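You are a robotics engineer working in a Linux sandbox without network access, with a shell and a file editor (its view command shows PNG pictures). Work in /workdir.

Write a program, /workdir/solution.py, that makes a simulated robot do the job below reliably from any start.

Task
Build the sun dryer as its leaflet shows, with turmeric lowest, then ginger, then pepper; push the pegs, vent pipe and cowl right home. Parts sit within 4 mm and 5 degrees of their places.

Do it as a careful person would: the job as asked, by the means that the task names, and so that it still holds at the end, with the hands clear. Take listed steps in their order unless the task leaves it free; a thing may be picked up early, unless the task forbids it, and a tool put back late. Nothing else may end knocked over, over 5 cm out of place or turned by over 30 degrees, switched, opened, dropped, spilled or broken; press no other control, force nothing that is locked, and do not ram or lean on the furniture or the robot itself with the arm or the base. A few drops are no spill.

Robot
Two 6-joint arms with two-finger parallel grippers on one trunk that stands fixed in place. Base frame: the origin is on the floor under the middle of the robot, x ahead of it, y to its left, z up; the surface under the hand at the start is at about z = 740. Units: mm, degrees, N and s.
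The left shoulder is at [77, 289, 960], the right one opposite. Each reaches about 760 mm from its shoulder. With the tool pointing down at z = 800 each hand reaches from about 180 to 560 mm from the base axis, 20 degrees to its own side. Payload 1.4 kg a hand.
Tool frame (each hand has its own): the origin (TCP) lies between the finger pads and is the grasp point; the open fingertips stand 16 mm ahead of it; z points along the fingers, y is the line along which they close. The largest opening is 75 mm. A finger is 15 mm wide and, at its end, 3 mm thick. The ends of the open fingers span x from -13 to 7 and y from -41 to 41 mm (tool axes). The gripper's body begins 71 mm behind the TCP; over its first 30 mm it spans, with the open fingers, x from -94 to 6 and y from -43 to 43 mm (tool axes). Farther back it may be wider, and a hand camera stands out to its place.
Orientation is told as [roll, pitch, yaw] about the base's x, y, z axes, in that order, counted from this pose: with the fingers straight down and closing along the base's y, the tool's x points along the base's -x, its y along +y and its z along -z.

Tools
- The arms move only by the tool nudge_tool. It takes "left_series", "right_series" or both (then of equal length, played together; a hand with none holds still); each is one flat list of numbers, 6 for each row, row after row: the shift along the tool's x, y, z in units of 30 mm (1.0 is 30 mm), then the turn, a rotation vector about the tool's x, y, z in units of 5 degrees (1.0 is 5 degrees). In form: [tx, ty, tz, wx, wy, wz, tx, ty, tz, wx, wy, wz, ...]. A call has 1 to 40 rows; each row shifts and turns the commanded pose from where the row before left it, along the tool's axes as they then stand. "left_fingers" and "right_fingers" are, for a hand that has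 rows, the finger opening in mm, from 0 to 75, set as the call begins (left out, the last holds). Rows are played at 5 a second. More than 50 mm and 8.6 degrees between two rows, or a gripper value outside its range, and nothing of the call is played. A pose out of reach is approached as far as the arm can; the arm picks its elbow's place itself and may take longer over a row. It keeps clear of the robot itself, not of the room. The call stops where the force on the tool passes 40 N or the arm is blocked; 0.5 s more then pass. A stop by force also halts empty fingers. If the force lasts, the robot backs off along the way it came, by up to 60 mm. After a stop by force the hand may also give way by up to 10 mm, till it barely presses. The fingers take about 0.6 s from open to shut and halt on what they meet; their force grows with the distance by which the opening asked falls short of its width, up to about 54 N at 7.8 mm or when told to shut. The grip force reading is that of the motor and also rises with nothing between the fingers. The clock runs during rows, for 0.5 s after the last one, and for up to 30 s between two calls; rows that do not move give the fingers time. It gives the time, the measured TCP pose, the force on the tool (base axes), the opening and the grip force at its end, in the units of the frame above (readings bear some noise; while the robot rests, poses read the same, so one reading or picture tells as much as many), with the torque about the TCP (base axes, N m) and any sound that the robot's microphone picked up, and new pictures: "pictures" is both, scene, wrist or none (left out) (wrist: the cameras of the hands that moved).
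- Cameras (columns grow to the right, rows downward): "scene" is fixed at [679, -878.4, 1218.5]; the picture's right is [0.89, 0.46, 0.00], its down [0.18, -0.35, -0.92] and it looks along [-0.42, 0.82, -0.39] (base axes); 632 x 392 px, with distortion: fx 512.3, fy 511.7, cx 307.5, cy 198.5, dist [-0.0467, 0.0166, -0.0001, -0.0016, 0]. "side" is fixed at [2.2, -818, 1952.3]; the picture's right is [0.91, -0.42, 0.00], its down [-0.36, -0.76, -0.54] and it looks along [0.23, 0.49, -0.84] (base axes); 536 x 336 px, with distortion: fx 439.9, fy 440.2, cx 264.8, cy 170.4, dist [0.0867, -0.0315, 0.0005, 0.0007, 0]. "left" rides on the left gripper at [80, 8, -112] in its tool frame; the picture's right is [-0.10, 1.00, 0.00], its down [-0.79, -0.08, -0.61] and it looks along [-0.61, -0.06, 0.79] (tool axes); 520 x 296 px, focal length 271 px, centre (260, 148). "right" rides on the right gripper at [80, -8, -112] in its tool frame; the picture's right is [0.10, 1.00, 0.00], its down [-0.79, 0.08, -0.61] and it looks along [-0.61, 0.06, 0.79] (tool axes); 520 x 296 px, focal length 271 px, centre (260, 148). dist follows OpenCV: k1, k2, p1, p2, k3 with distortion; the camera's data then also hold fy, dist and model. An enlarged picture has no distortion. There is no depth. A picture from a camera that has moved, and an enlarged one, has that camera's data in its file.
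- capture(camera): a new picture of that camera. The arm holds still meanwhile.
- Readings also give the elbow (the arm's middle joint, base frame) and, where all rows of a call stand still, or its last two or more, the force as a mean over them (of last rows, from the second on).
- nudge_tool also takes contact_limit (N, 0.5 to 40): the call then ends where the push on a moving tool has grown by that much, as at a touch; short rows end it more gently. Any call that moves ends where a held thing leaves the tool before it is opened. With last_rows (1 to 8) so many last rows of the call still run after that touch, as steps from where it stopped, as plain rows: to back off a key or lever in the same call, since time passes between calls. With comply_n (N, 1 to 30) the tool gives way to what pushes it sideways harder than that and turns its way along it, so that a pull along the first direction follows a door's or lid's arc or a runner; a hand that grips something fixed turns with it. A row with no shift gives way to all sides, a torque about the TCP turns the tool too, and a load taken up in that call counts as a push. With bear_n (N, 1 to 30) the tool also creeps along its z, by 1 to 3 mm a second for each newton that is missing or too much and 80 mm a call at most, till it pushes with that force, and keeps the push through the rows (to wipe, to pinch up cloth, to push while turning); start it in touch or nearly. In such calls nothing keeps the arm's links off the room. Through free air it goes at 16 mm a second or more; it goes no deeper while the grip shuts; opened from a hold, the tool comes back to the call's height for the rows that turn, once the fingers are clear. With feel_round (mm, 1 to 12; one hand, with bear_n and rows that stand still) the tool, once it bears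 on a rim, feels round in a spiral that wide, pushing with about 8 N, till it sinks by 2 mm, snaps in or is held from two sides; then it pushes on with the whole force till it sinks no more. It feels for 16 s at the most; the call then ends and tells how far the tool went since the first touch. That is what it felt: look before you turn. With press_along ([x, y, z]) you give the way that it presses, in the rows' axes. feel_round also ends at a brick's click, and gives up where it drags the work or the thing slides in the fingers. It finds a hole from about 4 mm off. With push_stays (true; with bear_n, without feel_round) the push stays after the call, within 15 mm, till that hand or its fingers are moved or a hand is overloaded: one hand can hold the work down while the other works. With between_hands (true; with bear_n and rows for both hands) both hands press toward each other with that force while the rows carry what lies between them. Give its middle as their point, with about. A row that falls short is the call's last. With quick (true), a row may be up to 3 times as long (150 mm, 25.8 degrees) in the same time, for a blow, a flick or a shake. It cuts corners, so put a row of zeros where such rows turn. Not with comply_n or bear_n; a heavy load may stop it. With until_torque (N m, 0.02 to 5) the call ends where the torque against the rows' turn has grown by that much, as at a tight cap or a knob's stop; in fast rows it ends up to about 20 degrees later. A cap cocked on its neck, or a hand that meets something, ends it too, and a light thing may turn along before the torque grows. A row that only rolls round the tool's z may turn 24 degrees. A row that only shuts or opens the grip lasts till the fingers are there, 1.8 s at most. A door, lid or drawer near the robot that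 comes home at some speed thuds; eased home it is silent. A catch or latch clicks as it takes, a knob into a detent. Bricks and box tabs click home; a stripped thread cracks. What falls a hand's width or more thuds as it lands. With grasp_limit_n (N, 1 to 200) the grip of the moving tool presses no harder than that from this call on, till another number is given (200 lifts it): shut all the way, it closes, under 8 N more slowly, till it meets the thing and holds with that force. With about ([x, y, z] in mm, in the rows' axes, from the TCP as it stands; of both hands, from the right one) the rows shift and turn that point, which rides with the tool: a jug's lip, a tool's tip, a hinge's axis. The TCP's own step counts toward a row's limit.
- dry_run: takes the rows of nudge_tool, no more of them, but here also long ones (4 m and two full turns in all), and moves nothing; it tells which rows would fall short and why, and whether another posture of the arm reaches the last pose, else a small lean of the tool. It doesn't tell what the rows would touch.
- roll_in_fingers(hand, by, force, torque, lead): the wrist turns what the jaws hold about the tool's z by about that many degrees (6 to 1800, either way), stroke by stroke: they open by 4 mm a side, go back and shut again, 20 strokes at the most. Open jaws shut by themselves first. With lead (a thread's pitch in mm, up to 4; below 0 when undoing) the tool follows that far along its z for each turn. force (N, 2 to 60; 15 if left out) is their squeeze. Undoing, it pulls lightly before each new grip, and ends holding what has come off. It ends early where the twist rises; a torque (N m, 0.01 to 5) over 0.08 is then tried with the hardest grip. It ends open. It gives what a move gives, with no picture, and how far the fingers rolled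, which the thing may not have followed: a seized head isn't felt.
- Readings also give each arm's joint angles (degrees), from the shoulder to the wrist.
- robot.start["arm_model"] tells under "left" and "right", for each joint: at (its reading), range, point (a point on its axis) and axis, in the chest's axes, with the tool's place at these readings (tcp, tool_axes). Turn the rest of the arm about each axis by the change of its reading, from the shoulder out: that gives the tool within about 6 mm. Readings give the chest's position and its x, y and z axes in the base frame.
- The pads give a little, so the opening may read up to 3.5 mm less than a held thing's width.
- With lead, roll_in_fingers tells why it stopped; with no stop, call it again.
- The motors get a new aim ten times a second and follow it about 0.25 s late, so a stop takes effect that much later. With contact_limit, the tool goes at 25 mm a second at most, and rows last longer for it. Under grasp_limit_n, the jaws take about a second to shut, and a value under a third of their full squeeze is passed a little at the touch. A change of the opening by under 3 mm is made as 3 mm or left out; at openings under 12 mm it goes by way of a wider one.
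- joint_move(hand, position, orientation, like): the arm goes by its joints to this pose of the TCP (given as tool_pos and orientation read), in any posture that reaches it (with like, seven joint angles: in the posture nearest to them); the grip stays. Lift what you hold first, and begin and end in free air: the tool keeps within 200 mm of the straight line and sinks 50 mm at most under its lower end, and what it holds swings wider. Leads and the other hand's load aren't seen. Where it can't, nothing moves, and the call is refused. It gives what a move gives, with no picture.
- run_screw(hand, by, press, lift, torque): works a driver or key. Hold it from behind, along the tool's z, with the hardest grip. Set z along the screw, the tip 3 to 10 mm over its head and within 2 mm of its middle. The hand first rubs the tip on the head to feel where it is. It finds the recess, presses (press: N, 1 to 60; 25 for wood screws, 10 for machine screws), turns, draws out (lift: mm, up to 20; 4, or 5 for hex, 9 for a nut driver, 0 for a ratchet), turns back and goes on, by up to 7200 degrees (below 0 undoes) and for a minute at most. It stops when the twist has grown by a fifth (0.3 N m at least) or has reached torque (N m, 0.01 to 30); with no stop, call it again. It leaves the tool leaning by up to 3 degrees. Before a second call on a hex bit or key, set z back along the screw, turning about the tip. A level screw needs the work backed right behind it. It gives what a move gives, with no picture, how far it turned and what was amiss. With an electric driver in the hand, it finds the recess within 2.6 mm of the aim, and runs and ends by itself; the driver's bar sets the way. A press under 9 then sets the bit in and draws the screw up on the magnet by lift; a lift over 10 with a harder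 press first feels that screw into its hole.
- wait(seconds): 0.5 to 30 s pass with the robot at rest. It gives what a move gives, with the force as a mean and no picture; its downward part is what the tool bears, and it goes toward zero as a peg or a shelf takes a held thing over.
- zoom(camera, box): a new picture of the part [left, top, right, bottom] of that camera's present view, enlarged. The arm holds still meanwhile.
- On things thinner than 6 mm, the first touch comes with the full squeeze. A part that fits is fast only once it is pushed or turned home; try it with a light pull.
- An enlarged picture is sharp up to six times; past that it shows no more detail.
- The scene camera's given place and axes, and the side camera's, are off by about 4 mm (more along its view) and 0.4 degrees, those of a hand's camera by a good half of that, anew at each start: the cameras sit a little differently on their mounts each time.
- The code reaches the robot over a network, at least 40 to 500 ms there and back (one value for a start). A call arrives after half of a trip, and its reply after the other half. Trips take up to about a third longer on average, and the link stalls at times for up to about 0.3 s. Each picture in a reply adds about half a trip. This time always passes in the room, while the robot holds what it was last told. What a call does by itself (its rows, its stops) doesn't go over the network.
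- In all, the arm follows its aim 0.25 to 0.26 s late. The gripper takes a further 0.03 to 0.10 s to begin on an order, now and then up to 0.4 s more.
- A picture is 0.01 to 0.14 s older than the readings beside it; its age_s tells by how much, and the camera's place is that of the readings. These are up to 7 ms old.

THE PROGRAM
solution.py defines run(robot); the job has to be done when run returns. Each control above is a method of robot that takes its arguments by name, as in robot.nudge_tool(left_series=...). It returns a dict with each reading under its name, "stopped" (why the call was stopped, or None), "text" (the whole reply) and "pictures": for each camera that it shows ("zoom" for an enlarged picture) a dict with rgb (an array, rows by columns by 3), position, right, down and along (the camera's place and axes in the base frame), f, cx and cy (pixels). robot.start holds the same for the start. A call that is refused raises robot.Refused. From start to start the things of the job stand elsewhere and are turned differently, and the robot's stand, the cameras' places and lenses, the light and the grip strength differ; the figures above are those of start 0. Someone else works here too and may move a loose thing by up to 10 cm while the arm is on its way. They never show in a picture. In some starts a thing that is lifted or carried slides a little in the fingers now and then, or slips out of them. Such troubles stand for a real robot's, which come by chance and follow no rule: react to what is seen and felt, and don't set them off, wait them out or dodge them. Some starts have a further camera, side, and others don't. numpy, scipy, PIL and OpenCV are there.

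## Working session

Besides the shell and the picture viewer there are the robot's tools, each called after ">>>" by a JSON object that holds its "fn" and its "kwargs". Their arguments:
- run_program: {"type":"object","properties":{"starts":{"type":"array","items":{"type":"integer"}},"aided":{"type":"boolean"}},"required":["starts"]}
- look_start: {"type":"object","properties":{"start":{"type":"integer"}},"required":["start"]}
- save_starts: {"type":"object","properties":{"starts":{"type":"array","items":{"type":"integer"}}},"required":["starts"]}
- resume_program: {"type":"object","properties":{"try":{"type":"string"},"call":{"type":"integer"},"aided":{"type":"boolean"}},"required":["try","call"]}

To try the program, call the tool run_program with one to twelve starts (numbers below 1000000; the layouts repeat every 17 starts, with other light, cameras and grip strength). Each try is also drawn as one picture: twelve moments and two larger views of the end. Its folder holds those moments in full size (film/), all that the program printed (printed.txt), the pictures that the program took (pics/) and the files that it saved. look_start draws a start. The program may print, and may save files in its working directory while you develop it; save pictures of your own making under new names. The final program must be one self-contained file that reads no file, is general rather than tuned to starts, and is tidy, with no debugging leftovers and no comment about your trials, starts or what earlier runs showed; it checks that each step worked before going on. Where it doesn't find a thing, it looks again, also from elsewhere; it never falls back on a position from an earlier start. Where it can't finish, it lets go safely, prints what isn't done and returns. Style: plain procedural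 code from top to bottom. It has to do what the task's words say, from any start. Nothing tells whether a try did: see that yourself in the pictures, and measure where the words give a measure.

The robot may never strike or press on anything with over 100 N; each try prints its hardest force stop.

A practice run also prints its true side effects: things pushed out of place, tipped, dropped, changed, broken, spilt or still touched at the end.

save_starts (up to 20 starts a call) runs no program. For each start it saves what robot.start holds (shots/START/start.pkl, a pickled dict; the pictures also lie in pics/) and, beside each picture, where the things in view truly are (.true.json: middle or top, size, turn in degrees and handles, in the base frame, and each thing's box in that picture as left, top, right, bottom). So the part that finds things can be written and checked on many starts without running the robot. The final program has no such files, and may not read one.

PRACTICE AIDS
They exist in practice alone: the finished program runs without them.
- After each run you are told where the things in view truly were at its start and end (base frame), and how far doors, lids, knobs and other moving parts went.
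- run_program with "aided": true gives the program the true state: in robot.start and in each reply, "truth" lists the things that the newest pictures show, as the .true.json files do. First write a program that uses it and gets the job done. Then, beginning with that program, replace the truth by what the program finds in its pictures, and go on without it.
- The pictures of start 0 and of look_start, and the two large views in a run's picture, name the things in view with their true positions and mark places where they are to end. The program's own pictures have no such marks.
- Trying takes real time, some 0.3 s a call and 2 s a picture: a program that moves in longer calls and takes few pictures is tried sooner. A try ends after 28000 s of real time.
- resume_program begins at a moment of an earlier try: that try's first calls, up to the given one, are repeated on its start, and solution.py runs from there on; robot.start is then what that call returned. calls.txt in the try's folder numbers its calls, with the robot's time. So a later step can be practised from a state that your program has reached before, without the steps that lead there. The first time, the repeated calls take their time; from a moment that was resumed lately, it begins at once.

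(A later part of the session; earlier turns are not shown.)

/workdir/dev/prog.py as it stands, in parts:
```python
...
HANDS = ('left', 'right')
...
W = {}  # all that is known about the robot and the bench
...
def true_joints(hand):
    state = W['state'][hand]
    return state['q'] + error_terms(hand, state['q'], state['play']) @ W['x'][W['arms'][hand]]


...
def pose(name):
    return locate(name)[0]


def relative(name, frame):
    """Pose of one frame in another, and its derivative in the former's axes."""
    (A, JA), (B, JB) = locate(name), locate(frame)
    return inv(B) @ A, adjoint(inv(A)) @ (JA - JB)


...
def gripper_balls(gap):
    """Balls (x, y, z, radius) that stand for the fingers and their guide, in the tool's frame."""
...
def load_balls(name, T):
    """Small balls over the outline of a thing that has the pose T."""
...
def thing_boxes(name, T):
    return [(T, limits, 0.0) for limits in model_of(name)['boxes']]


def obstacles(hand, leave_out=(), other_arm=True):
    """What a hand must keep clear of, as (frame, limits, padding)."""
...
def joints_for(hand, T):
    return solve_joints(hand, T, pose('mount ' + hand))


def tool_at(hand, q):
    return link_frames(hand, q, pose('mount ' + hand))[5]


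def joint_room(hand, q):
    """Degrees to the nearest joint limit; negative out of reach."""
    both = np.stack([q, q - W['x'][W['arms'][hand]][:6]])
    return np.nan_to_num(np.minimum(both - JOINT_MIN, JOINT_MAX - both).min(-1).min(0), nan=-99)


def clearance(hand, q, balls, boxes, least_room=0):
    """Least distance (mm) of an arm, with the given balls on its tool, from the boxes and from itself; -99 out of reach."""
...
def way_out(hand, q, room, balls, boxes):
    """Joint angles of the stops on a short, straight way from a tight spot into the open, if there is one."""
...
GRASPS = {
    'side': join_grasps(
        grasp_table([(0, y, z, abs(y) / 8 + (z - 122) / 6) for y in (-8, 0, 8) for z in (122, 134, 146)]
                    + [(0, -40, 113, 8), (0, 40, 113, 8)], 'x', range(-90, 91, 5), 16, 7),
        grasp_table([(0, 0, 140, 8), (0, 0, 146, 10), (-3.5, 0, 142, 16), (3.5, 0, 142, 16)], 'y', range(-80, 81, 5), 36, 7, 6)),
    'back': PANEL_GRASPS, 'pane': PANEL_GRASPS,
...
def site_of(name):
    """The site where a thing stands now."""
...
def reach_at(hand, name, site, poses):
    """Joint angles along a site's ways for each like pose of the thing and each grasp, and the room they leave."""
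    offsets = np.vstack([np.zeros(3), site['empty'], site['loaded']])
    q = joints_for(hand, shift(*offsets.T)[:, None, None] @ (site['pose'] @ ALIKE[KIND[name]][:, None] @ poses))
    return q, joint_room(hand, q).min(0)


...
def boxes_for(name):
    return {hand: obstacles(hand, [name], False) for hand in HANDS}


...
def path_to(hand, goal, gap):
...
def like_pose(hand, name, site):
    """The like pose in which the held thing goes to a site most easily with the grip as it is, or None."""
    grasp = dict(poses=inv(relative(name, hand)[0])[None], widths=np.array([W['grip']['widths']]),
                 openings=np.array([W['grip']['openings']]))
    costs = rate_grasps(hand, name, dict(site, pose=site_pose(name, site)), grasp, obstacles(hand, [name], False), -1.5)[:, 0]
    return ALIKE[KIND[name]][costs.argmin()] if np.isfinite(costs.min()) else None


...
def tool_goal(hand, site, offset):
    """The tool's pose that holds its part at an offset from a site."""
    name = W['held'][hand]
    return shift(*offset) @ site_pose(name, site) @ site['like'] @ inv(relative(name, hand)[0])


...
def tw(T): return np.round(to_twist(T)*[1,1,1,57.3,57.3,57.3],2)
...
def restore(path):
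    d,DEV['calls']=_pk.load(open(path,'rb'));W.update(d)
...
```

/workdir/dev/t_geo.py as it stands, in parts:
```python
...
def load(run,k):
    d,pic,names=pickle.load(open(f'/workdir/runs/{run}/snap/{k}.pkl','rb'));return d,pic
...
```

```bash
cd /workdir; sed -n '2120,2215p' runs/046_start272/log.txt | grep -v "fit \|snap " | cut -c1-200; echo ......; sed -n '2420,2456p;2770,2806p;3100,3140p' runs/046_start272/log.txt | grep -v "snap " | cut -c1-200; grep -n "^PLAN\|^front" runs/046_start272/log.txt | cut -c1-220
```

```text
  [511] 779s nudge_tool left n1 4.2mm pos[403.6, 10.6, 916.2] F[1.1, -3.3, -0.2] gap64.3 g0.1 
  miss 1.77
  [512] 780s nudge_tool left n1 3.6mm pos[401.6, 7.7, 917.8] F[-1.0, 0.4, -1.9] gap64.3 g0.0 
  miss 0.44
== checkpoint pinch peg 1 call 512 cpu 44 wall 1131
  [513] 786s nudge_tool left n3 0.0mm pos[402.1, 10.7, 918.8] F[-1.63, 0.84, 1.07] gap33.6 g54.2 grasp_limit_n=200 left_fingers=0.0
  [514] 787s nudge_tool left n3 0.0mm pos[402.1, 10.8, 918.8] F[-1.54, 0.57, 1.37] gap33.6 g53.9 grasp_limit_n=200 left_fingers=0.0
  [515] 788s nudge_tool left n3 0.0mm pos[402.4, 10.8, 918.7] F[-2.56, 1.85, -0.68] gap34.6 g16.7 grasp_limit_n=15 left_fingers=0.0
  [516] 790s nudge_tool left n3 0.0mm pos[402.4, 10.3, 918.7] F[-2.64, 1.91, -1.71] gap34.9 g8.5 grasp_limit_n=4 left_fingers=0.0
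  [517] 791s nudge_tool left n3 0.0mm pos[401.1, 9.2, 918.8] F[0.39, -0.41, 0.32] gap51.8 g0.1 grasp_limit_n=4 left_fingers=52.0
  [518] 792s nudge_tool left n3 0.0mm pos[401.1, 9.2, 918.8] F[0.67, -0.62, 0.43] gap51.8 g0.1 grasp_limit_n=200 left_fingers=52.0
  [519] 794s nudge_tool left n3 18.9mm pos[402.8, 8.5, 936.6] F[0.0, 0.7, -1.9] gap51.8 g0.0 
  [520] 795s nudge_tool left n4 24.3mm pos[400.9, 9.9, 961.4] F[-2.4, 2.5, -2.3] gap51.8 g0.0 
  [521] 795s zoom camera=left box=[170, 21, 340, 118]
  [522] 795s zoom camera=scene box=[333, 133, 438, 198]
  pinched 33.60 [0.8  0.86] [-1.14 -0.16  0.04 -0.17  0.48  0.22]
    truth peg 1 in base [ 84.63   0.11 163.54] est [ 83.23  -0.06 164.09] yaw -98.00 est -97.00 tilt 0 [897.0, 911.0] [47.0, 14.0, 14.0]
  home? peg 1 0.93 0.56
PLAN peg 2 right 15.33 base [ -12.     -0.     14.33 -179.33    0.    -15.69]
== checkpoint peg 2 call 522 cpu 45 wall 1157
  [523] 803s nudge_tool left n32 537.0mm pos[294.2, 462.6, 1115.8] F[0.6, -0.8, -0.7] gap51.8 g0.1 
  [524] 810s nudge_tool right n31 616.7mm pos[215.1, -0.0, 892.1] F[-1.4, -2.0, 0.6] gap25.9 g0.1 right_fingers=26.0
  [525] 812s nudge_tool right n7 26.8mm pos[201.7, 5.2, 869.4] F[-2.3, -3.2, -0.1] gap25.9 g0.0 right_fingers=26.0
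  [526] 814s nudge_tool right n8 35.4mm pos[201.8, 6.5, 835.4] F[0.5, -0.5, 1.1] gap25.9 g0.1 right_fingers=26.0
  [527] 814s capture camera=scene
  [528] 814s capture camera=right
  [529] 814s zoom camera=right box=[186, 17, 336, 102]
  [530] 814s zoom camera=scene box=[230, 180, 335, 246]
  place peg 2 [0.75 0.97] (np.float64(0.3949601361336161), np.float64(0.14429094186233746))
    truth peg 2 in base [ 60.   227.33   6.27] est [ 59.24 227.87   6.18] yaw -157.00 est -156.50 tilt 0 [740.0, 754.0] [47.0, 14.0, 14.0]
  [531] 818s nudge_tool right n11 53.1mm pos[197.2, 4.8, 782.5] F[0.4, -0.6, 1.8] gap25.9 g0.0 
  miss 0.41
  [532] 818s zoom camera=right box=[164, 28, 361, 140]
  place peg 2 [0.78] (np.float64(0.294520676686822), np.float64(0.04226428104792403))
  miss 0.70
  [533] 820s nudge_tool right n4 18.0mm pos[196.6, 4.0, 764.6] F[0.6, -0.4, 1.1] gap25.9 g0.1 contact_limit=14
  miss 0.70
  before grip [-0.66  0.14  0.03  0.01  0.03 -0.04]
  [534] 822s nudge_tool right n3 0.0mm pos[196.4, 4.1, 764.2] F[0.0, -0.29, 0.92] gap13.1 g54.2 grasp_limit_n=200 right_fingers=0.0
  [535] 823s nudge_tool right n3 18.7mm pos[196.9, 4.7, 779.7] F[-0.1, 0.0, -1.5] gap13.1 g53.7 
  [536] 825s nudge_tool right n6 36.3mm pos[217.7, 2.2, 807.8] F[-0.5, 0.4, -1.1] gap12.8 g53.7 
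  [537] 825s zoom camera=right box=[153, 31, 375, 156]
  [538] 825s zoom camera=scene box=[237, 164, 343, 230]
  grip peg 2 [0.94 0.85] slid [-0.69  0.1   0.21  1.08  1.1  -0.16]
SETBACK peg 2 no clear way was found 
  [539] 828s nudge_tool right n3 6.1mm pos[214.8, 4.1, 808.6] F[2.0, 2.5, -1.0] gap12.8 g54.1 
  [540] 828s zoom camera=scene box=[234, 172, 339, 237]
  [541] 828s zoom camera=right box=[139, 1, 397, 148]
  grip peg 2 [0.96 0.94] slid [-0.66  0.14  0.34  1.25  0.69 -0.09]
  doubt 0.59 helper False
  [542] 830s nudge_tool right n3 3.2mm pos[217.0, 3.6, 808.7] F[-2.9, -2.7, 0.9] gap12.8 g53.9 
  miss 0.44
  [543] 830s capture camera=scene
  [544] 830s capture camera=right
......
      fit scene f509 cowl m0.87 n63 w0.2 d0.1mm 0.0deg
      fit right f271 base m0.93 n105 w0.6 d0.9mm 0.1deg
      fit right f271 pane m0.85 n105 w0.5 d0.1mm 0.1deg
      fit right f271 turmeric m0.72 n69 w0.7 d0.4mm 0.2deg
      fit right f271 ginger m0.47 n36 w1.3 d1.0mm 0.4deg
  [597] 947s zoom camera=right box=[186, 18, 337, 104]
  [598] 947s zoom camera=scene box=[230, 180, 335, 245]
      fit right f933 peg 2 m0.77 n265 w2.5 d0.6mm 0.3deg
      fit scene f3044 peg 2 m0.94 n197 w1.0 d0.1mm 0.1deg
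  place peg 2 [0.77 0.94] (np.float64(0.2865775092252319), np.float64(0.15343276606428619))
    truth peg 2 in base [ 60.34 229.52   7.12] est [ 59.25 229.49   7.24] yaw -157.00 est -156.70 tilt 0 [740.0, 754.0] [47.0, 14.0, 14.0]
  [599] 951s nudge_tool right n11 51.4mm pos[196.1, 5.0, 783.3] F[0.6, 0.2, 1.4] gap25.9 g0.1 
  miss 0.51
  [600] 951s zoom camera=right box=[165, 28, 361, 139]
      fit right f719 peg 2 m0.78 n74 w2.3 d0.2mm 0.1deg
  place peg 2 [0.78] (np.float64(0.09144581120043804), np.float64(0.058293646020530686))
  miss 0.44
  [601] 953s nudge_tool right n4 19.3mm pos[197.6, 4.3, 764.0] F[-0.3, 0.2, 0.9] gap25.9 g0.0 contact_limit=14
  miss 0.48
  before grip [ 0.04  0.04 -0.45  0.13 -0.15 -0.21]
  [602] 954s nudge_tool right n3 0.0mm pos[197.2, 4.6, 764.0] F[-0.71, -0.48, 0.98] gap12.8 g54.3 grasp_limit_n=200 right_fingers=0.0
  [603] 956s nudge_tool right n3 18.7mm pos[197.4, 4.7, 779.1] F[-0.1, -0.5, 0.0] gap12.8 g54.1 
  [604] 957s nudge_tool right n6 36.1mm pos[218.5, 4.7, 808.6] F[0.6, 0.8, -1.4] gap12.8 g54.0 
  [605] 957s zoom camera=right box=[153, 29, 375, 156]
  [606] 957s zoom camera=scene box=[238, 164, 343, 229]
      fit right f632 peg 2 m0.93 n280 w4.5 d0.2mm 2.1deg
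      fit scene f3044 peg 2 m0.82 n72 w2.1 d0.6mm 0.4deg
  grip peg 2 [0.93 0.82] slid [-0.56  0.1   0.56  1.13  1.34 -0.04]
SETBACK peg 2 no clear way was found 
  [607] 961s nudge_tool right n3 2.0mm pos[218.8, 3.1, 807.8] F[2.2, 2.8, -0.5] gap12.8 g54.2 
  [608] 961s zoom camera=scene box=[234, 172, 339, 238]
      fit scene f509 cowl m0.88 n63 w0.2 d0.1mm 0.0deg
      fit right f271 base m0.95 n100 w0.6 d0.4mm 0.1deg
      fit right f271 pane m0.95 n71 w0.5 d0.0mm 0.0deg
      fit right f271 ginger m0.48 n33 w1.0 d0.6mm 0.3deg
      fit right f271 turmeric m0.77 n66 w0.9 d0.2mm 0.3deg
  [674] 1117s zoom camera=right box=[186, 21, 336, 106]
  [675] 1117s zoom camera=scene box=[230, 180, 335, 245]
      fit right f940 peg 2 m0.77 n251 w2.6 d0.3mm 0.4deg
      fit scene f3044 peg 2 m0.91 n197 w0.9 d0.1mm 0.1deg
  place peg 2 [0.77 0.91] (np.float64(0.15656914703324679), np.float64(0.29204255824276815))
    truth peg 2 in base [ 60.45 229.49   7.08] est [ 60.   230.42   7.18] yaw -157.00 est -156.40 tilt 0 [740.0, 754.0] [47.0, 14.0, 14.0]
  [676] 1121s nudge_tool right n11 51.8mm pos[195.4, 5.8, 782.2] F[1.1, 0.7, 1.1] gap25.9 g0.1 
  miss 0.38
  [677] 1121s zoom camera=right box=[164, 27, 361, 140]
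      fit right f710 peg 2 m0.71 n55 w2.3 d0.1mm 0.0deg
      fit right f710 peg 2 m0.71 n55 w41.8 d0.1mm 0.1deg
  place peg 2 [0.71] (np.float64(0.05092636872683137), np.float64(0.006950461157711419))
  miss 0.31
  [678] 1123s nudge_tool right n4 17.9mm pos[196.0, 5.3, 764.2] F[-1.9, -3.2, 1.2] gap25.9 g0.0 contact_limit=14
  miss 0.93
  before grip [-0.61 -0.55 -0.34 -0.12 -0.42 -0.06]
  [679] 1124s nudge_tool right n3 0.0mm pos[196.1, 5.0, 763.7] F[0.2, 0.88, 0.82] gap13.1 g54.0 grasp_limit_n=200 right_fingers=0.0
  [680] 1126s nudge_tool right n3 18.7mm pos[196.7, 5.0, 780.4] F[0.1, 0.5, -2.2] gap13.1 g54.5 
  [681] 1128s nudge_tool right n6 35.3mm pos[217.4, 4.6, 807.5] F[0.0, -0.1, -1.7] gap13.1 g54.0 
  [682] 1128s zoom camera=right box=[153, 31, 375, 157]
  [683] 1128s zoom camera=scene box=[238, 164, 343, 229]
      fit right f635 peg 2 m0.94 n277 w4.5 d0.1mm 2.2deg
      fit scene f3044 peg 2 m0.87 n73 w2.1 d0.6mm 0.6deg
  grip peg 2 [0.94 0.87] slid [-0.43  0.07  0.54  0.96  1.36  0.41]
SETBACK peg 2 no clear way was found 
  [684] 1131s nudge_tool right n3 1.9mm pos[218.6, 4.3, 807.3] F[2.6, 3.3, -2.5] gap12.8 g53.8 
  [746] 1286s nudge_tool right n28 539.4mm pos[260.8, -41.8, 913.9] F[-1.5, -2.7, -1.1] gap25.9 g0.1 right_fingers=26.0
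  [747] 1289s nudge_tool right n13 90.0mm pos[203.0, 10.0, 869.7] F[0.4, -0.8, 0.8] gap25.9 g0.1 right_fingers=26.0
  [748] 1292s nudge_tool right n9 36.2mm pos[203.6, 8.7, 833.8] F[0.1, -0.6, 1.4] gap25.9 g0.1 right_fingers=26.0
  [749] 1292s capture camera=scene
  [750] 1292s capture camera=right
      fit scene f509 shelf m0.76 n317 w0.3 d0.3mm 0.1deg
      fit scene f509 base m0.81 n282 w0.2 d0.1mm 0.0deg
      fit scene f509 holder m0.98 n431 w0.2 d0.1mm 0.1deg
      fit scene f509 side 1 m0.90 n62 w0.2 d0.1mm 0.0deg
      fit scene f509 side 2 m0.95 n83 w0.2 d0.2mm 0.0deg
      fit scene f509 back m0.69 n17 w0.3 d0.3mm 0.2deg
      fit scene f509 roof m0.89 n352 w0.2 d0.1mm 0.0deg
      fit scene f509 leaflet m0.77 n402 w0.3 d0.3mm 0.1deg
      fit scene f509 pipe m0.94 n75 w0.2 d0.0mm 0.0deg
      fit scene f509 cowl m0.88 n62 w0.2 d0.1mm 0.0deg
      fit right f271 base m0.95 n98 w0.6 d0.2mm 0.1deg
      fit right f271 pane m0.96 n75 w0.5 d0.1mm 0.1deg
      fit right f271 ginger m0.17 n32 w1.0 d0.2mm 0.1deg
      fit right f271 turmeric m0.82 n66 w0.9 d0.1mm 0.2deg
  [751] 1292s zoom camera=right box=[185, 12, 337, 99]
  [752] 1292s zoom camera=scene box=[229, 180, 335, 245]
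      fit right f922 peg 2 m0.80 n261 w2.6 d0.4mm 0.3deg
      fit scene f3031 peg 2 m0.95 n196 w0.9 d0.3mm 0.1deg
  place peg 2 [0.8  0.95] (np.float64(0.3084643840803744), np.float64(0.2711860057286955))
    truth peg 2 in base [ 62.41 230.71   6.86] est [ 60.9  231.62   6.99] yaw -158.00 est -157.40 tilt 0 [740.0, 754.0] [47.0, 14.0, 14.0]
  [753] 1296s nudge_tool right n11 53.2mm pos[195.5, 6.9, 782.8] F[-0.4, 0.0, 1.1] gap25.9 g0.2 
  miss 1.05
  [754] 1296s zoom camera=right box=[165, 26, 362, 138]
      fit right f716 peg 2 m0.52 n52 w2.3 d0.5mm 0.1deg
      fit right f716 peg 2 m0.52 n52 w42.1 d0.2mm 1.2deg
  place peg 2 [0.52] (np.float64(9.380218352946877e-16), np.float64(0.0))
      fit right f716 peg 2 m0.44 n31 w18.2 d3.3mm 4.7deg
      fit right f716 peg 2 m0.51 n52 w17.7 d0.2mm 1.2deg
SETBACK peg 2 the peg 2 was not where it had been seen 
  lead [-0.  0.  0.  0.  0.  0.]
  [755] 1298s nudge_tool right n7 43.3mm pos[196.8, 4.8, 821.9] F[-0.8, 1.4, -1.9] gap25.9 g0.1 contact_limit=20
335:front 180.00 {'peg 1': 71, 'peg 2': 15, 'side 1': 6, 'side 2': 6, 'back': 10, 'turmeric': 28, 'ginger': 14, 'pepper': 15, 'pane': 24, 'roof': 13, 'pipe': 13, 'cowl': 7}
336:PLAN peg 1 right 31.20 None [ -11.     -0.     14.46 -179.84    0.     -7.85]
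469:PLAN side 1 right 6.41 base [  -0.     -3.86  126.6  -104.1   104.1    37.89]
596:PLAN side 2 right 6.26 base [  0.     3.   127.2  110.41 110.41 -29.58]
749:PLAN back right 9.69 base [ -4.01   0.   102.46   0.   138.01  -0.  ]
902:PLAN turmeric left 28.44 base [ -46.75  -45.7    25.93   -0.   -174.01   -0.  ]
1070:PLAN ginger left 13.75 base [-14.49 -45.7   25.74   0.   168.01   0.  ]
1310:PLAN ginger left 13.86 base [-14.49 -45.7   25.74   0.   168.01   0.  ]
1477:PLAN pepper left 15.19 base [ -3.71 -45.7   25.41   0.   162.01   0.  ]
1639:PLAN pane right 25.28 base [ 12.8   -0.   127.     0.   120.01  -0.  ]
1795:PLAN roof right 13.16 base [   1.68    0.45   33.85   22.2  -168.63    1.94]
1941:PLAN peg 1 right 16.47 base [ -6.07  -0.    13.81 177.28  -0.   -31.26]
2150:PLAN peg 2 right 15.33 base [ -12.     -0.     14.33 -179.33    0.    -15.69]
2403:PLAN peg 2 right 15.46 base [ -12.     -0.     14.33 -179.33    0.    -15.69]
2753:PLAN peg 2 right 17.14 base [ -12.     -0.     14.33 -179.33    0.    -15.69]
3098:PLAN peg 2 right 15.28 base [ -12.     -0.     14.33 -179.33    0.    -15.69]
3331:PLAN peg 2 right 18.34 base [ -15.     -0.     12.83 -179.33    0.    -15.69]
3583:PLAN peg 2 right 15.24 base [ -12.     -0.     14.33 -179.33    0.    -15.69]
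3929:PLAN peg 2 right 17.50 base [ -12.     -0.     12.83 -179.33    0.    -15.69]
4166:PLAN peg 2 right 16.60 base [ -12.     -0.     12.83 -179.33    0.    -15.69]
4399:PLAN peg 2 right 16.76 base [ -12.     -0.     12.83 -179.33    0.    -15.69]
4592:PLAN pipe left 12.95 base [   7.79   -0.     44.5  -155.9     0.     90.01]
4772:PLAN cowl right 6.88 base [ -4.43  -1.19  23.55 -18.95 143.95   5.98]
```

```bash
cd /workdir/dev; cat t_snap.py; cat > t_way.py <<'E'
from tools import *
d,snap=sys.argv[1:3]
Wd,pic,names=pickle.load(open(f'/workdir/runs/{d}/snap/{snap}.pkl','rb'));W.update(Wd)
plan=W['grip'];hand=plan['hand'];name=W['held'][hand];site=plan['target']
site['like']=like_pose(hand,name,site)
look=site['loaded'][0]
poses=np.array([tool_goal(hand, site, look + (0, 0, rise)) for rise in (25, 12, 0)])
q=joints_for(hand,poses)
balls=np.vstack([gripper_balls(13),load_balls(name,relative(name,hand)[0])]);boxes=obstacles(hand,[name])
print('start',true_joints(hand),clearance(hand,true_joints(hand)[None],balls,boxes,-20),joint_room(hand,true_joints(hand)))
print('goals',q,clearance(hand,q,balls,boxes),joint_room(hand,q))
print(W['unseen'])
for a in (true_joints(hand),q[0]):
    w=way_out(hand,a,clearance(hand,a[None],balls,boxes,-20)[0],balls,boxes);print('out',len(w),tool_at(hand,np.array(w))[:,:3,3])
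for k in range(5):
    t=time.time();p=path_to(hand,q[0],0);print(None if p is None else len(p),time.time()-t)
E
python3 t_way.py 046_start272 538b; python3 t_snap.py 046_start272 754 752 538
```

```text
from tools import *
run=sys.argv[1];ims=[];lab=[]
for k in sys.argv[2:]:
    raw=k.endswith('r');k=k.rstrip('r')
    d,pic,names=pickle.load(open(f'/workdir/runs/{run}/snap/{k}.pkl','rb'));W.clear();W.update(d)
    s=620/pic['rgb'].shape[1]
    ims.append(cv2.resize((255*(pic['rgb']/255.)**.7).astype(np.uint8),None,fx=s,fy=s,interpolation=cv2.INTER_CUBIC) if raw else overlay(pic,None,s,.7));lab.append(k)
sheet(ims,2,labels=lab)
start [55.91 42.3  91.27 55.73 83.88 31.86] [6.87] 31.327463089281814
goals [[  0.97  10.78 100.86  67.79  79.89  98.31]
 [  0.97  11.2  103.35  64.88  79.89  98.31]
 [  0.97  11.71 105.51  62.2   79.89  98.31]] [23.45 12.31  7.25] [19.27 19.69 19.69]
[(np.float64(223.0), np.float64(292.0), np.float64(495.0), np.float64(570.0), 0, 775.0, 0), (np.float64(250.0), np.float64(271.0), np.float64(609.0), np.float64(633.0), 0, 775.0, 0), (np.float64(325.0), np.float64(370.0), np.float64(492.0), np.float64(633.0), 0, 775.0, 0), (np.float64(412.0), np.float64(478.0), np.float64(513.0), np.float64(633.0), 0, 775.0, 0), (np.float64(625.0), np.float64(775.0), np.float64(-195.0), np.float64(264.0), 0, 775.0, 0), (np.float64(709.0), np.float64(766.0), np.float64(-219.0), np.float64(-189.0), 0, 775.0, 0), (np.float64(232.0), np.float64(292.0), np.float64(498.0), np.float64(543.0), 0, 860.0, 0), (np.float64(331.0), np.float64(370.0), np.float64(495.0), np.float64(636.0), 0, 860.0, 0), (np.float64(415.0), np.float64(472.0), np.float64(516.0), np.float64(636.0), 0, 860.0, 0), (np.float64(664.0), np.float64(778.0), np.float64(-150.0), np.float64(267.0), 0, 860.0, 0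), (np.float64(712.0), np.float64(769.0), np.float64(-216.0), np.float64(-186.0), 0, 860.0, 0)]
out 1 [[213.76   3.41 804.88]]
out 2 [[ 380.79 -224.78  959.52]
 [ 380.79 -224.78  965.52]]
5 0.9757018089294434
5 0.27993226051330566
None 2.0097296237945557
None 2.0635581016540527
None 2.102154016494751
```

View /tmp/m.png

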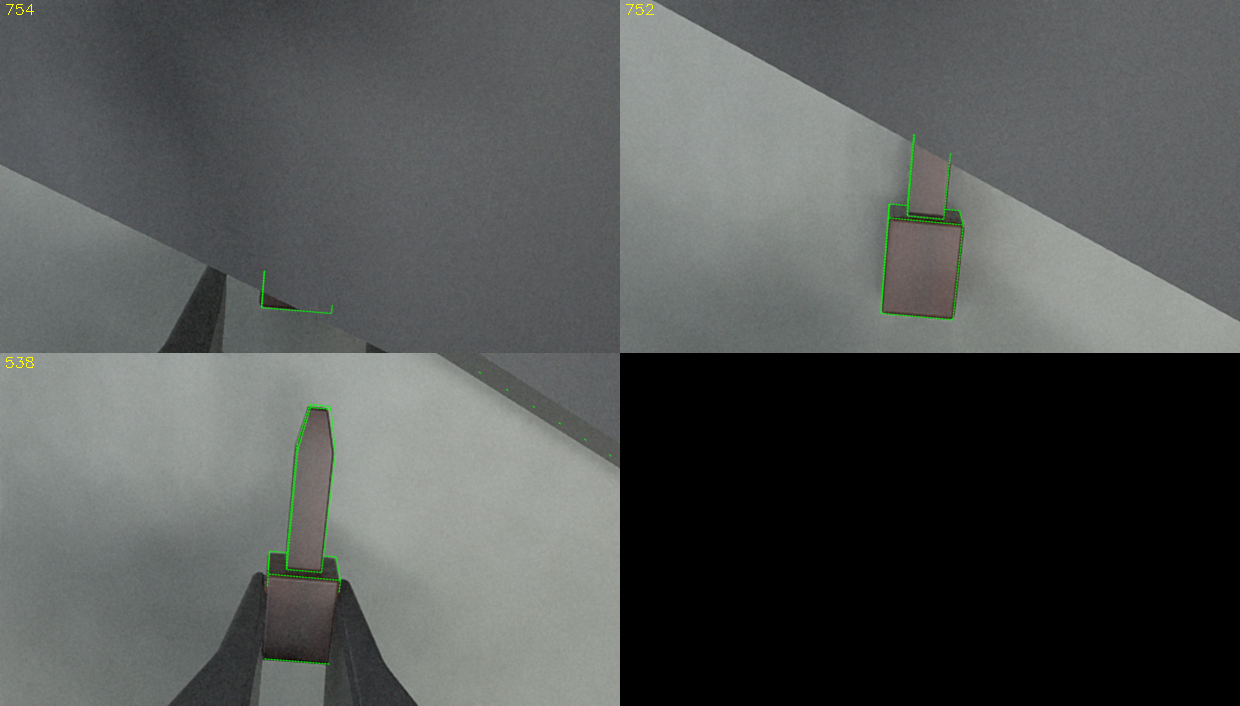

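```bash
cd /workdir/dev; ls ../runs/046_start247/ | grep -v "^ck_0[0-4]"; cat > t_peg.py <<'E'
from tools import *
restore(sorted(glob.glob('/workdir/runs/046_start247/ck_*end.pkl'))[0])
name='peg 2';print(tw(pose(name)),W['things'],W['unseen'])
source,boxes=site_of(name),boxes_for(name)
for hand in HANDS:
    g=GRASPS['peg']
    q,room=reach_at(hand,name,source,g['poses'])
    print(hand,'reach',(room>1.5).sum(),room.shape)
    offsets = np.vstack([np.zeros(3), source['empty'], source['loaded']])
    ok=np.argwhere(room>1.5)
    res=[]
    for l,k in ok:
        c=[clearance(hand,q[j,l,k][None],gripper_balls(g['openings'][k] if j<3 else g['widths'][k]),boxes[hand]+(thing_boxes(name,source['pose']) if j<3 else []))[0] for j in range(len(q))]
        res.append((min(c),l,k,np.round(c,1),g['widths'][k],tool_at(hand,q[0,l,k])[:3,2]))
    for r in sorted(res,key=lambda r:-r[0])[:6]: print(r)
print(offsets)
E
python3 t_peg.py; cd ..; grep -n "^PLAN\|^front" runs/046_start247/log.txt | cut -c1-200; sed -n '1985,2012p' runs/046_start247/log.txt | cut -c1-160
```

```text
calls.txt
ck_0502_peg2.pkl
ck_0845_end.pkl
film
film.png
log.txt
pics
printed.txt
seek_0557_turmeric.pkl
seek_0567_peg2.pkl
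seek_0607_turmeric.pkl
seek_0751_ginger.pkl
snap
solution.py
survey_done.pkl
[ 181.04 -156.74  746.39    0.07    0.01   45.09] ['shelf', 'holder', 'side 1', 'side 2', 'back', 'pane', 'roof', 'pepper', 'leaflet', 'pipe', 'cowl', 'peg 1', 'base', 'peg 2', 'turmeric', 'ginger'] [(np.float64(226.0), np.float64(295.0), np.float64(441.0), np.float64(516.0), 0, 775.0, 0), (np.float64(256.0), np.float64(274.0), np.float64(555.0), np.float64(576.0), 0, 775.0, 0), (np.float64(331.0), np.float64(376.0), np.float64(438.0), np.float64(606.0), 0, 775.0, 0), (np.float64(364.0), np.float64(406.0), np.float64(-30.0), np.float64(-12.0), 0, 775.0, 0), (np.float64(421.0), np.float64(490.0), np.float64(459.0), np.float64(633.0), 0, 775.0, 0), (np.float64(598.0), np.float64(613.0), np.float64(588.0), np.float64(603.0), 0, 775.0, 0), (np.float64(637.0), np.float64(778.0), np.float64(63.0), np.float64(153.0), 0, 775.0, 0), (np.float64(715.0), np.float64(751.0), np.float64(-303.0), np.float64(-285.0), 0, 775.0, 0), (np.float64(241.0), np.float64(292.0), np.float64(444.0), np.float64(495.0), 0, 860.0, 0), (np.float64(334.0), np.float64(373.0), np.float64(441.0), np.float64(573.0), 0, 860.0, 0), (np.float64(424.0), np.float64(481.0), np.float64(462.0), np.float64(636.0), 0, 860.0, 0), (np.float64(649.0), np.float64(781.0), np.float64(84.0), np.float64(156.0), 0, 860.0, 0), (np.float64(718.0), np.float64(754.0), np.float64(-300.0), np.float64(-282.0), 0, 860.0, 0)]
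left reach 174 (4, 344)
(np.float64(-6.09320068359375), np.int64(0), np.int64(34), array([-6. , -6.1, -6.1, -4.2, -3.9]), np.int64(14), array([-0.3 , -0.3 , -0.91]))
(np.float64(-6.10723876953125), np.int64(0), np.int64(84), array([-6. , -6.1, -4.6, -2.7, -4. ]), np.int64(14), array([-0.3 , -0.3 , -0.91]))
(np.float64(-6.121246337890625), np.int64(0), np.int64(134), array([-6. , -6.1, -3.2, -1.3, -4. ]), np.int64(14), array([-0.3 , -0.3 , -0.91]))
(np.float64(-8.20648193359375), np.int64(0), np.int64(184), array([-8. , -8.2, -5.1, -3.3, -6.1]), np.int64(14), array([-0.3 , -0.3 , -0.91]))
(np.float64(-8.220504760742188), np.int64(0), np.int64(234), array([-8. , -8.2, -3.7, -1.9, -6.1]), np.int64(14), array([-0.3 , -0.3 , -0.91]))
(np.float64(-8.234542846679688), np.int64(0), np.int64(284), array([-8.1, -8.2, -2.3, -0.4, -6.1]), np.int64(14), array([-0.3 , -0.3 , -0.91]))
right reach 359 (4, 344)
(np.float64(-13.047622680664062), np.int64(0), np.int64(282), array([-12.9, -13. , -12.4, -10.5, -10.9]), np.int64(14), array([-0.24, -0.24, -0.94]))
(np.float64(-13.126518087290869), np.int64(0), np.int64(132), array([-10.8, -10.9, -13.1, -11.2,  -8.8]), np.int64(14), array([-0.24, -0.24, -0.94]))
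(np.float64(-13.811164339323334), np.int64(0), np.int64(232), array([-12.9, -13. , -13.8, -11.9, -10.9]), np.int64(14), array([-0.24, -0.24, -0.94]))
(np.float64(-14.55804383755381), np.int64(0), np.int64(82), array([-10.7, -10.9, -14.6, -12.6,  -8.8]), np.int64(14), array([-0.24, -0.24, -0.94]))
(np.float64(-14.867046851910196), np.int64(0), np.int64(301), array([-14.9,  -8.4,  -1.4,   0.6,  -9.5]), np.int64(18), array([-0.24,  0.24, -0.94]))
(np.float64(-14.867046851910196), np.int64(1), np.int64(343), array([-14.9,  -8.4,  -1.4,   0.6,  -9.5]), np.int64(18), array([-0.24,  0.24, -0.94]))
[[ 0.    0.    0.  ]
 [ 0.    0.   18.  ]
 [26.55  0.   42.  ]
 [26.55  0.   44.  ]
 [ 0.    0.   16.  ]]
212:front 180.00 {'peg 1': 17, 'peg 2': 38, 'side 1': 18, 'side 2': 17, 'back': 12, 'turmeric': 68, 'ginger': 15, 'pepper': 17, 'pane': 25, 'roof': 12, 'pipe': 13, 'cowl': 7}
213:PLAN side 1 right 17.97 base [  -1.74   -0.    149.85 -179.33    0.    -15.69]
344:PLAN side 2 right 17.05 base [  5.    -0.   148.66 173.88  -0.   -46.59]
522:PLAN side 2 right 17.03 base [  5.    -0.   148.66 173.88  -0.   -46.59]
642:PLAN back right 12.15 base [ -4.01   0.   102.46   0.   138.01  -0.  ]
792:PLAN turmeric left 28.71 None [   0.    -45.7    26.   -180.01    0.      0.  ]
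937:PLAN turmeric left 15.22 base [ -3.71 -45.7   25.41   0.   162.01   0.  ]
1096:PLAN ginger left 14.82 base [ -3.71 -45.7   25.41   0.   162.01   0.  ]
1256:PLAN pepper left 16.90 base [  15.71   45.7    25.41 -177.8     0.     28.16]
1432:PLAN pane right 26.17 base [ 12.8   -0.   127.     0.   120.01  -0.  ]
1598:PLAN roof right 12.41 base [  0.     0.    32.   173.88  46.59  -0.  ]
1754:PLAN peg 1 right 18.05 base [ -17.86   -0.     13.42 -175.75    0.    -38.96]
1963:PLAN peg 2 right 37.77 base [  -9.     -7.35   20.19 -116.41  116.41   20.53]
      fit right f271 side 1 m0.91 n25 w1.5 d0.5mm 0.0deg
      fit right f271 side 2 m0.71 n59 w0.8 d0.5mm 0.0deg
      fit right f271 pane m0.76 n157 w0.6 d0.4mm 0.1deg
      fit right f271 roof m0.97 n28 w1.2 d0.1mm 0.1deg
      fit right f271 turmeric m0.21 n68 w0.6 d0.6mm 0.4deg
      fit right f271 ginger m0.25 n67 w1.2 d0.6mm 0.2deg
      fit right f271 base m0.87 n85 w0.4 d0.4mm 0.0deg
  [507] 734s zoom camera=right box=[165, 1, 316, 87]
  [508] 734s zoom camera=scene box=[285, 202, 390, 268]
    snap 508
    snap 508b
      fit right f933 peg 2 m0.95 n353 w2.5 d1.0mm 0.4deg
  place peg 2 [0.95] (np.float64(0.5173680116249357), np.float64(0.300828193953422))
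    truth peg 2 in base [-45.77 136.65   6.82] est [-43.75 137.19   6.08] yaw 15.00 est 15.20 tilt 0 [740.0, 754.0] [47.0, 14.0, 14.0]
  [509] 736s nudge_tool right n8 36.4mm pos[226.9, -193.3, 833.1] F[1.6, -0.3, 0.0] gap25.1 g0.2 
  [510] 739s nudge_tool right n11 57.5mm pos[246.8, -214.1, 785.2] F[-0.4, 0.5, 1.2] gap25.1 g0.1 
  miss 0.46
  [511] 739s zoom camera=right box=[143, 35, 326, 140]
    snap 511
      fit right f764 peg 2 m0.02 n338 w2.5 d0.6mm 0.0deg
      fit right f764 peg 2 m0.05 n199 w37.6 d34.8mm 12.8deg
  place peg 2 [0.05] (np.float64(9.143973593344121e-16), np.float64(0.0))
      fit right f764 peg 2 m0.03 n366 w17.1 d0.2mm 2.1deg
      fit right f764 peg 2 m0.03 n345 w16.4 d3.3mm 0.8deg
SETBACK peg 2 the peg 2 was not where it had been seen 
  lead [0. 0. 0. 0. 0. 0.]
  [512] 741s nudge_tool right n4 21.9mm pos[246.5, -214.7, 806.4] F[0.1, 0.3, -1.6] gap25.1 g0.0 contact_limit=20
  [513] 743s nudge_tool right n5 20.2mm pos[230.4, -213.5, 814.3] F[2.1, -0.5, -0.2] gap25.1 g0.1 
```

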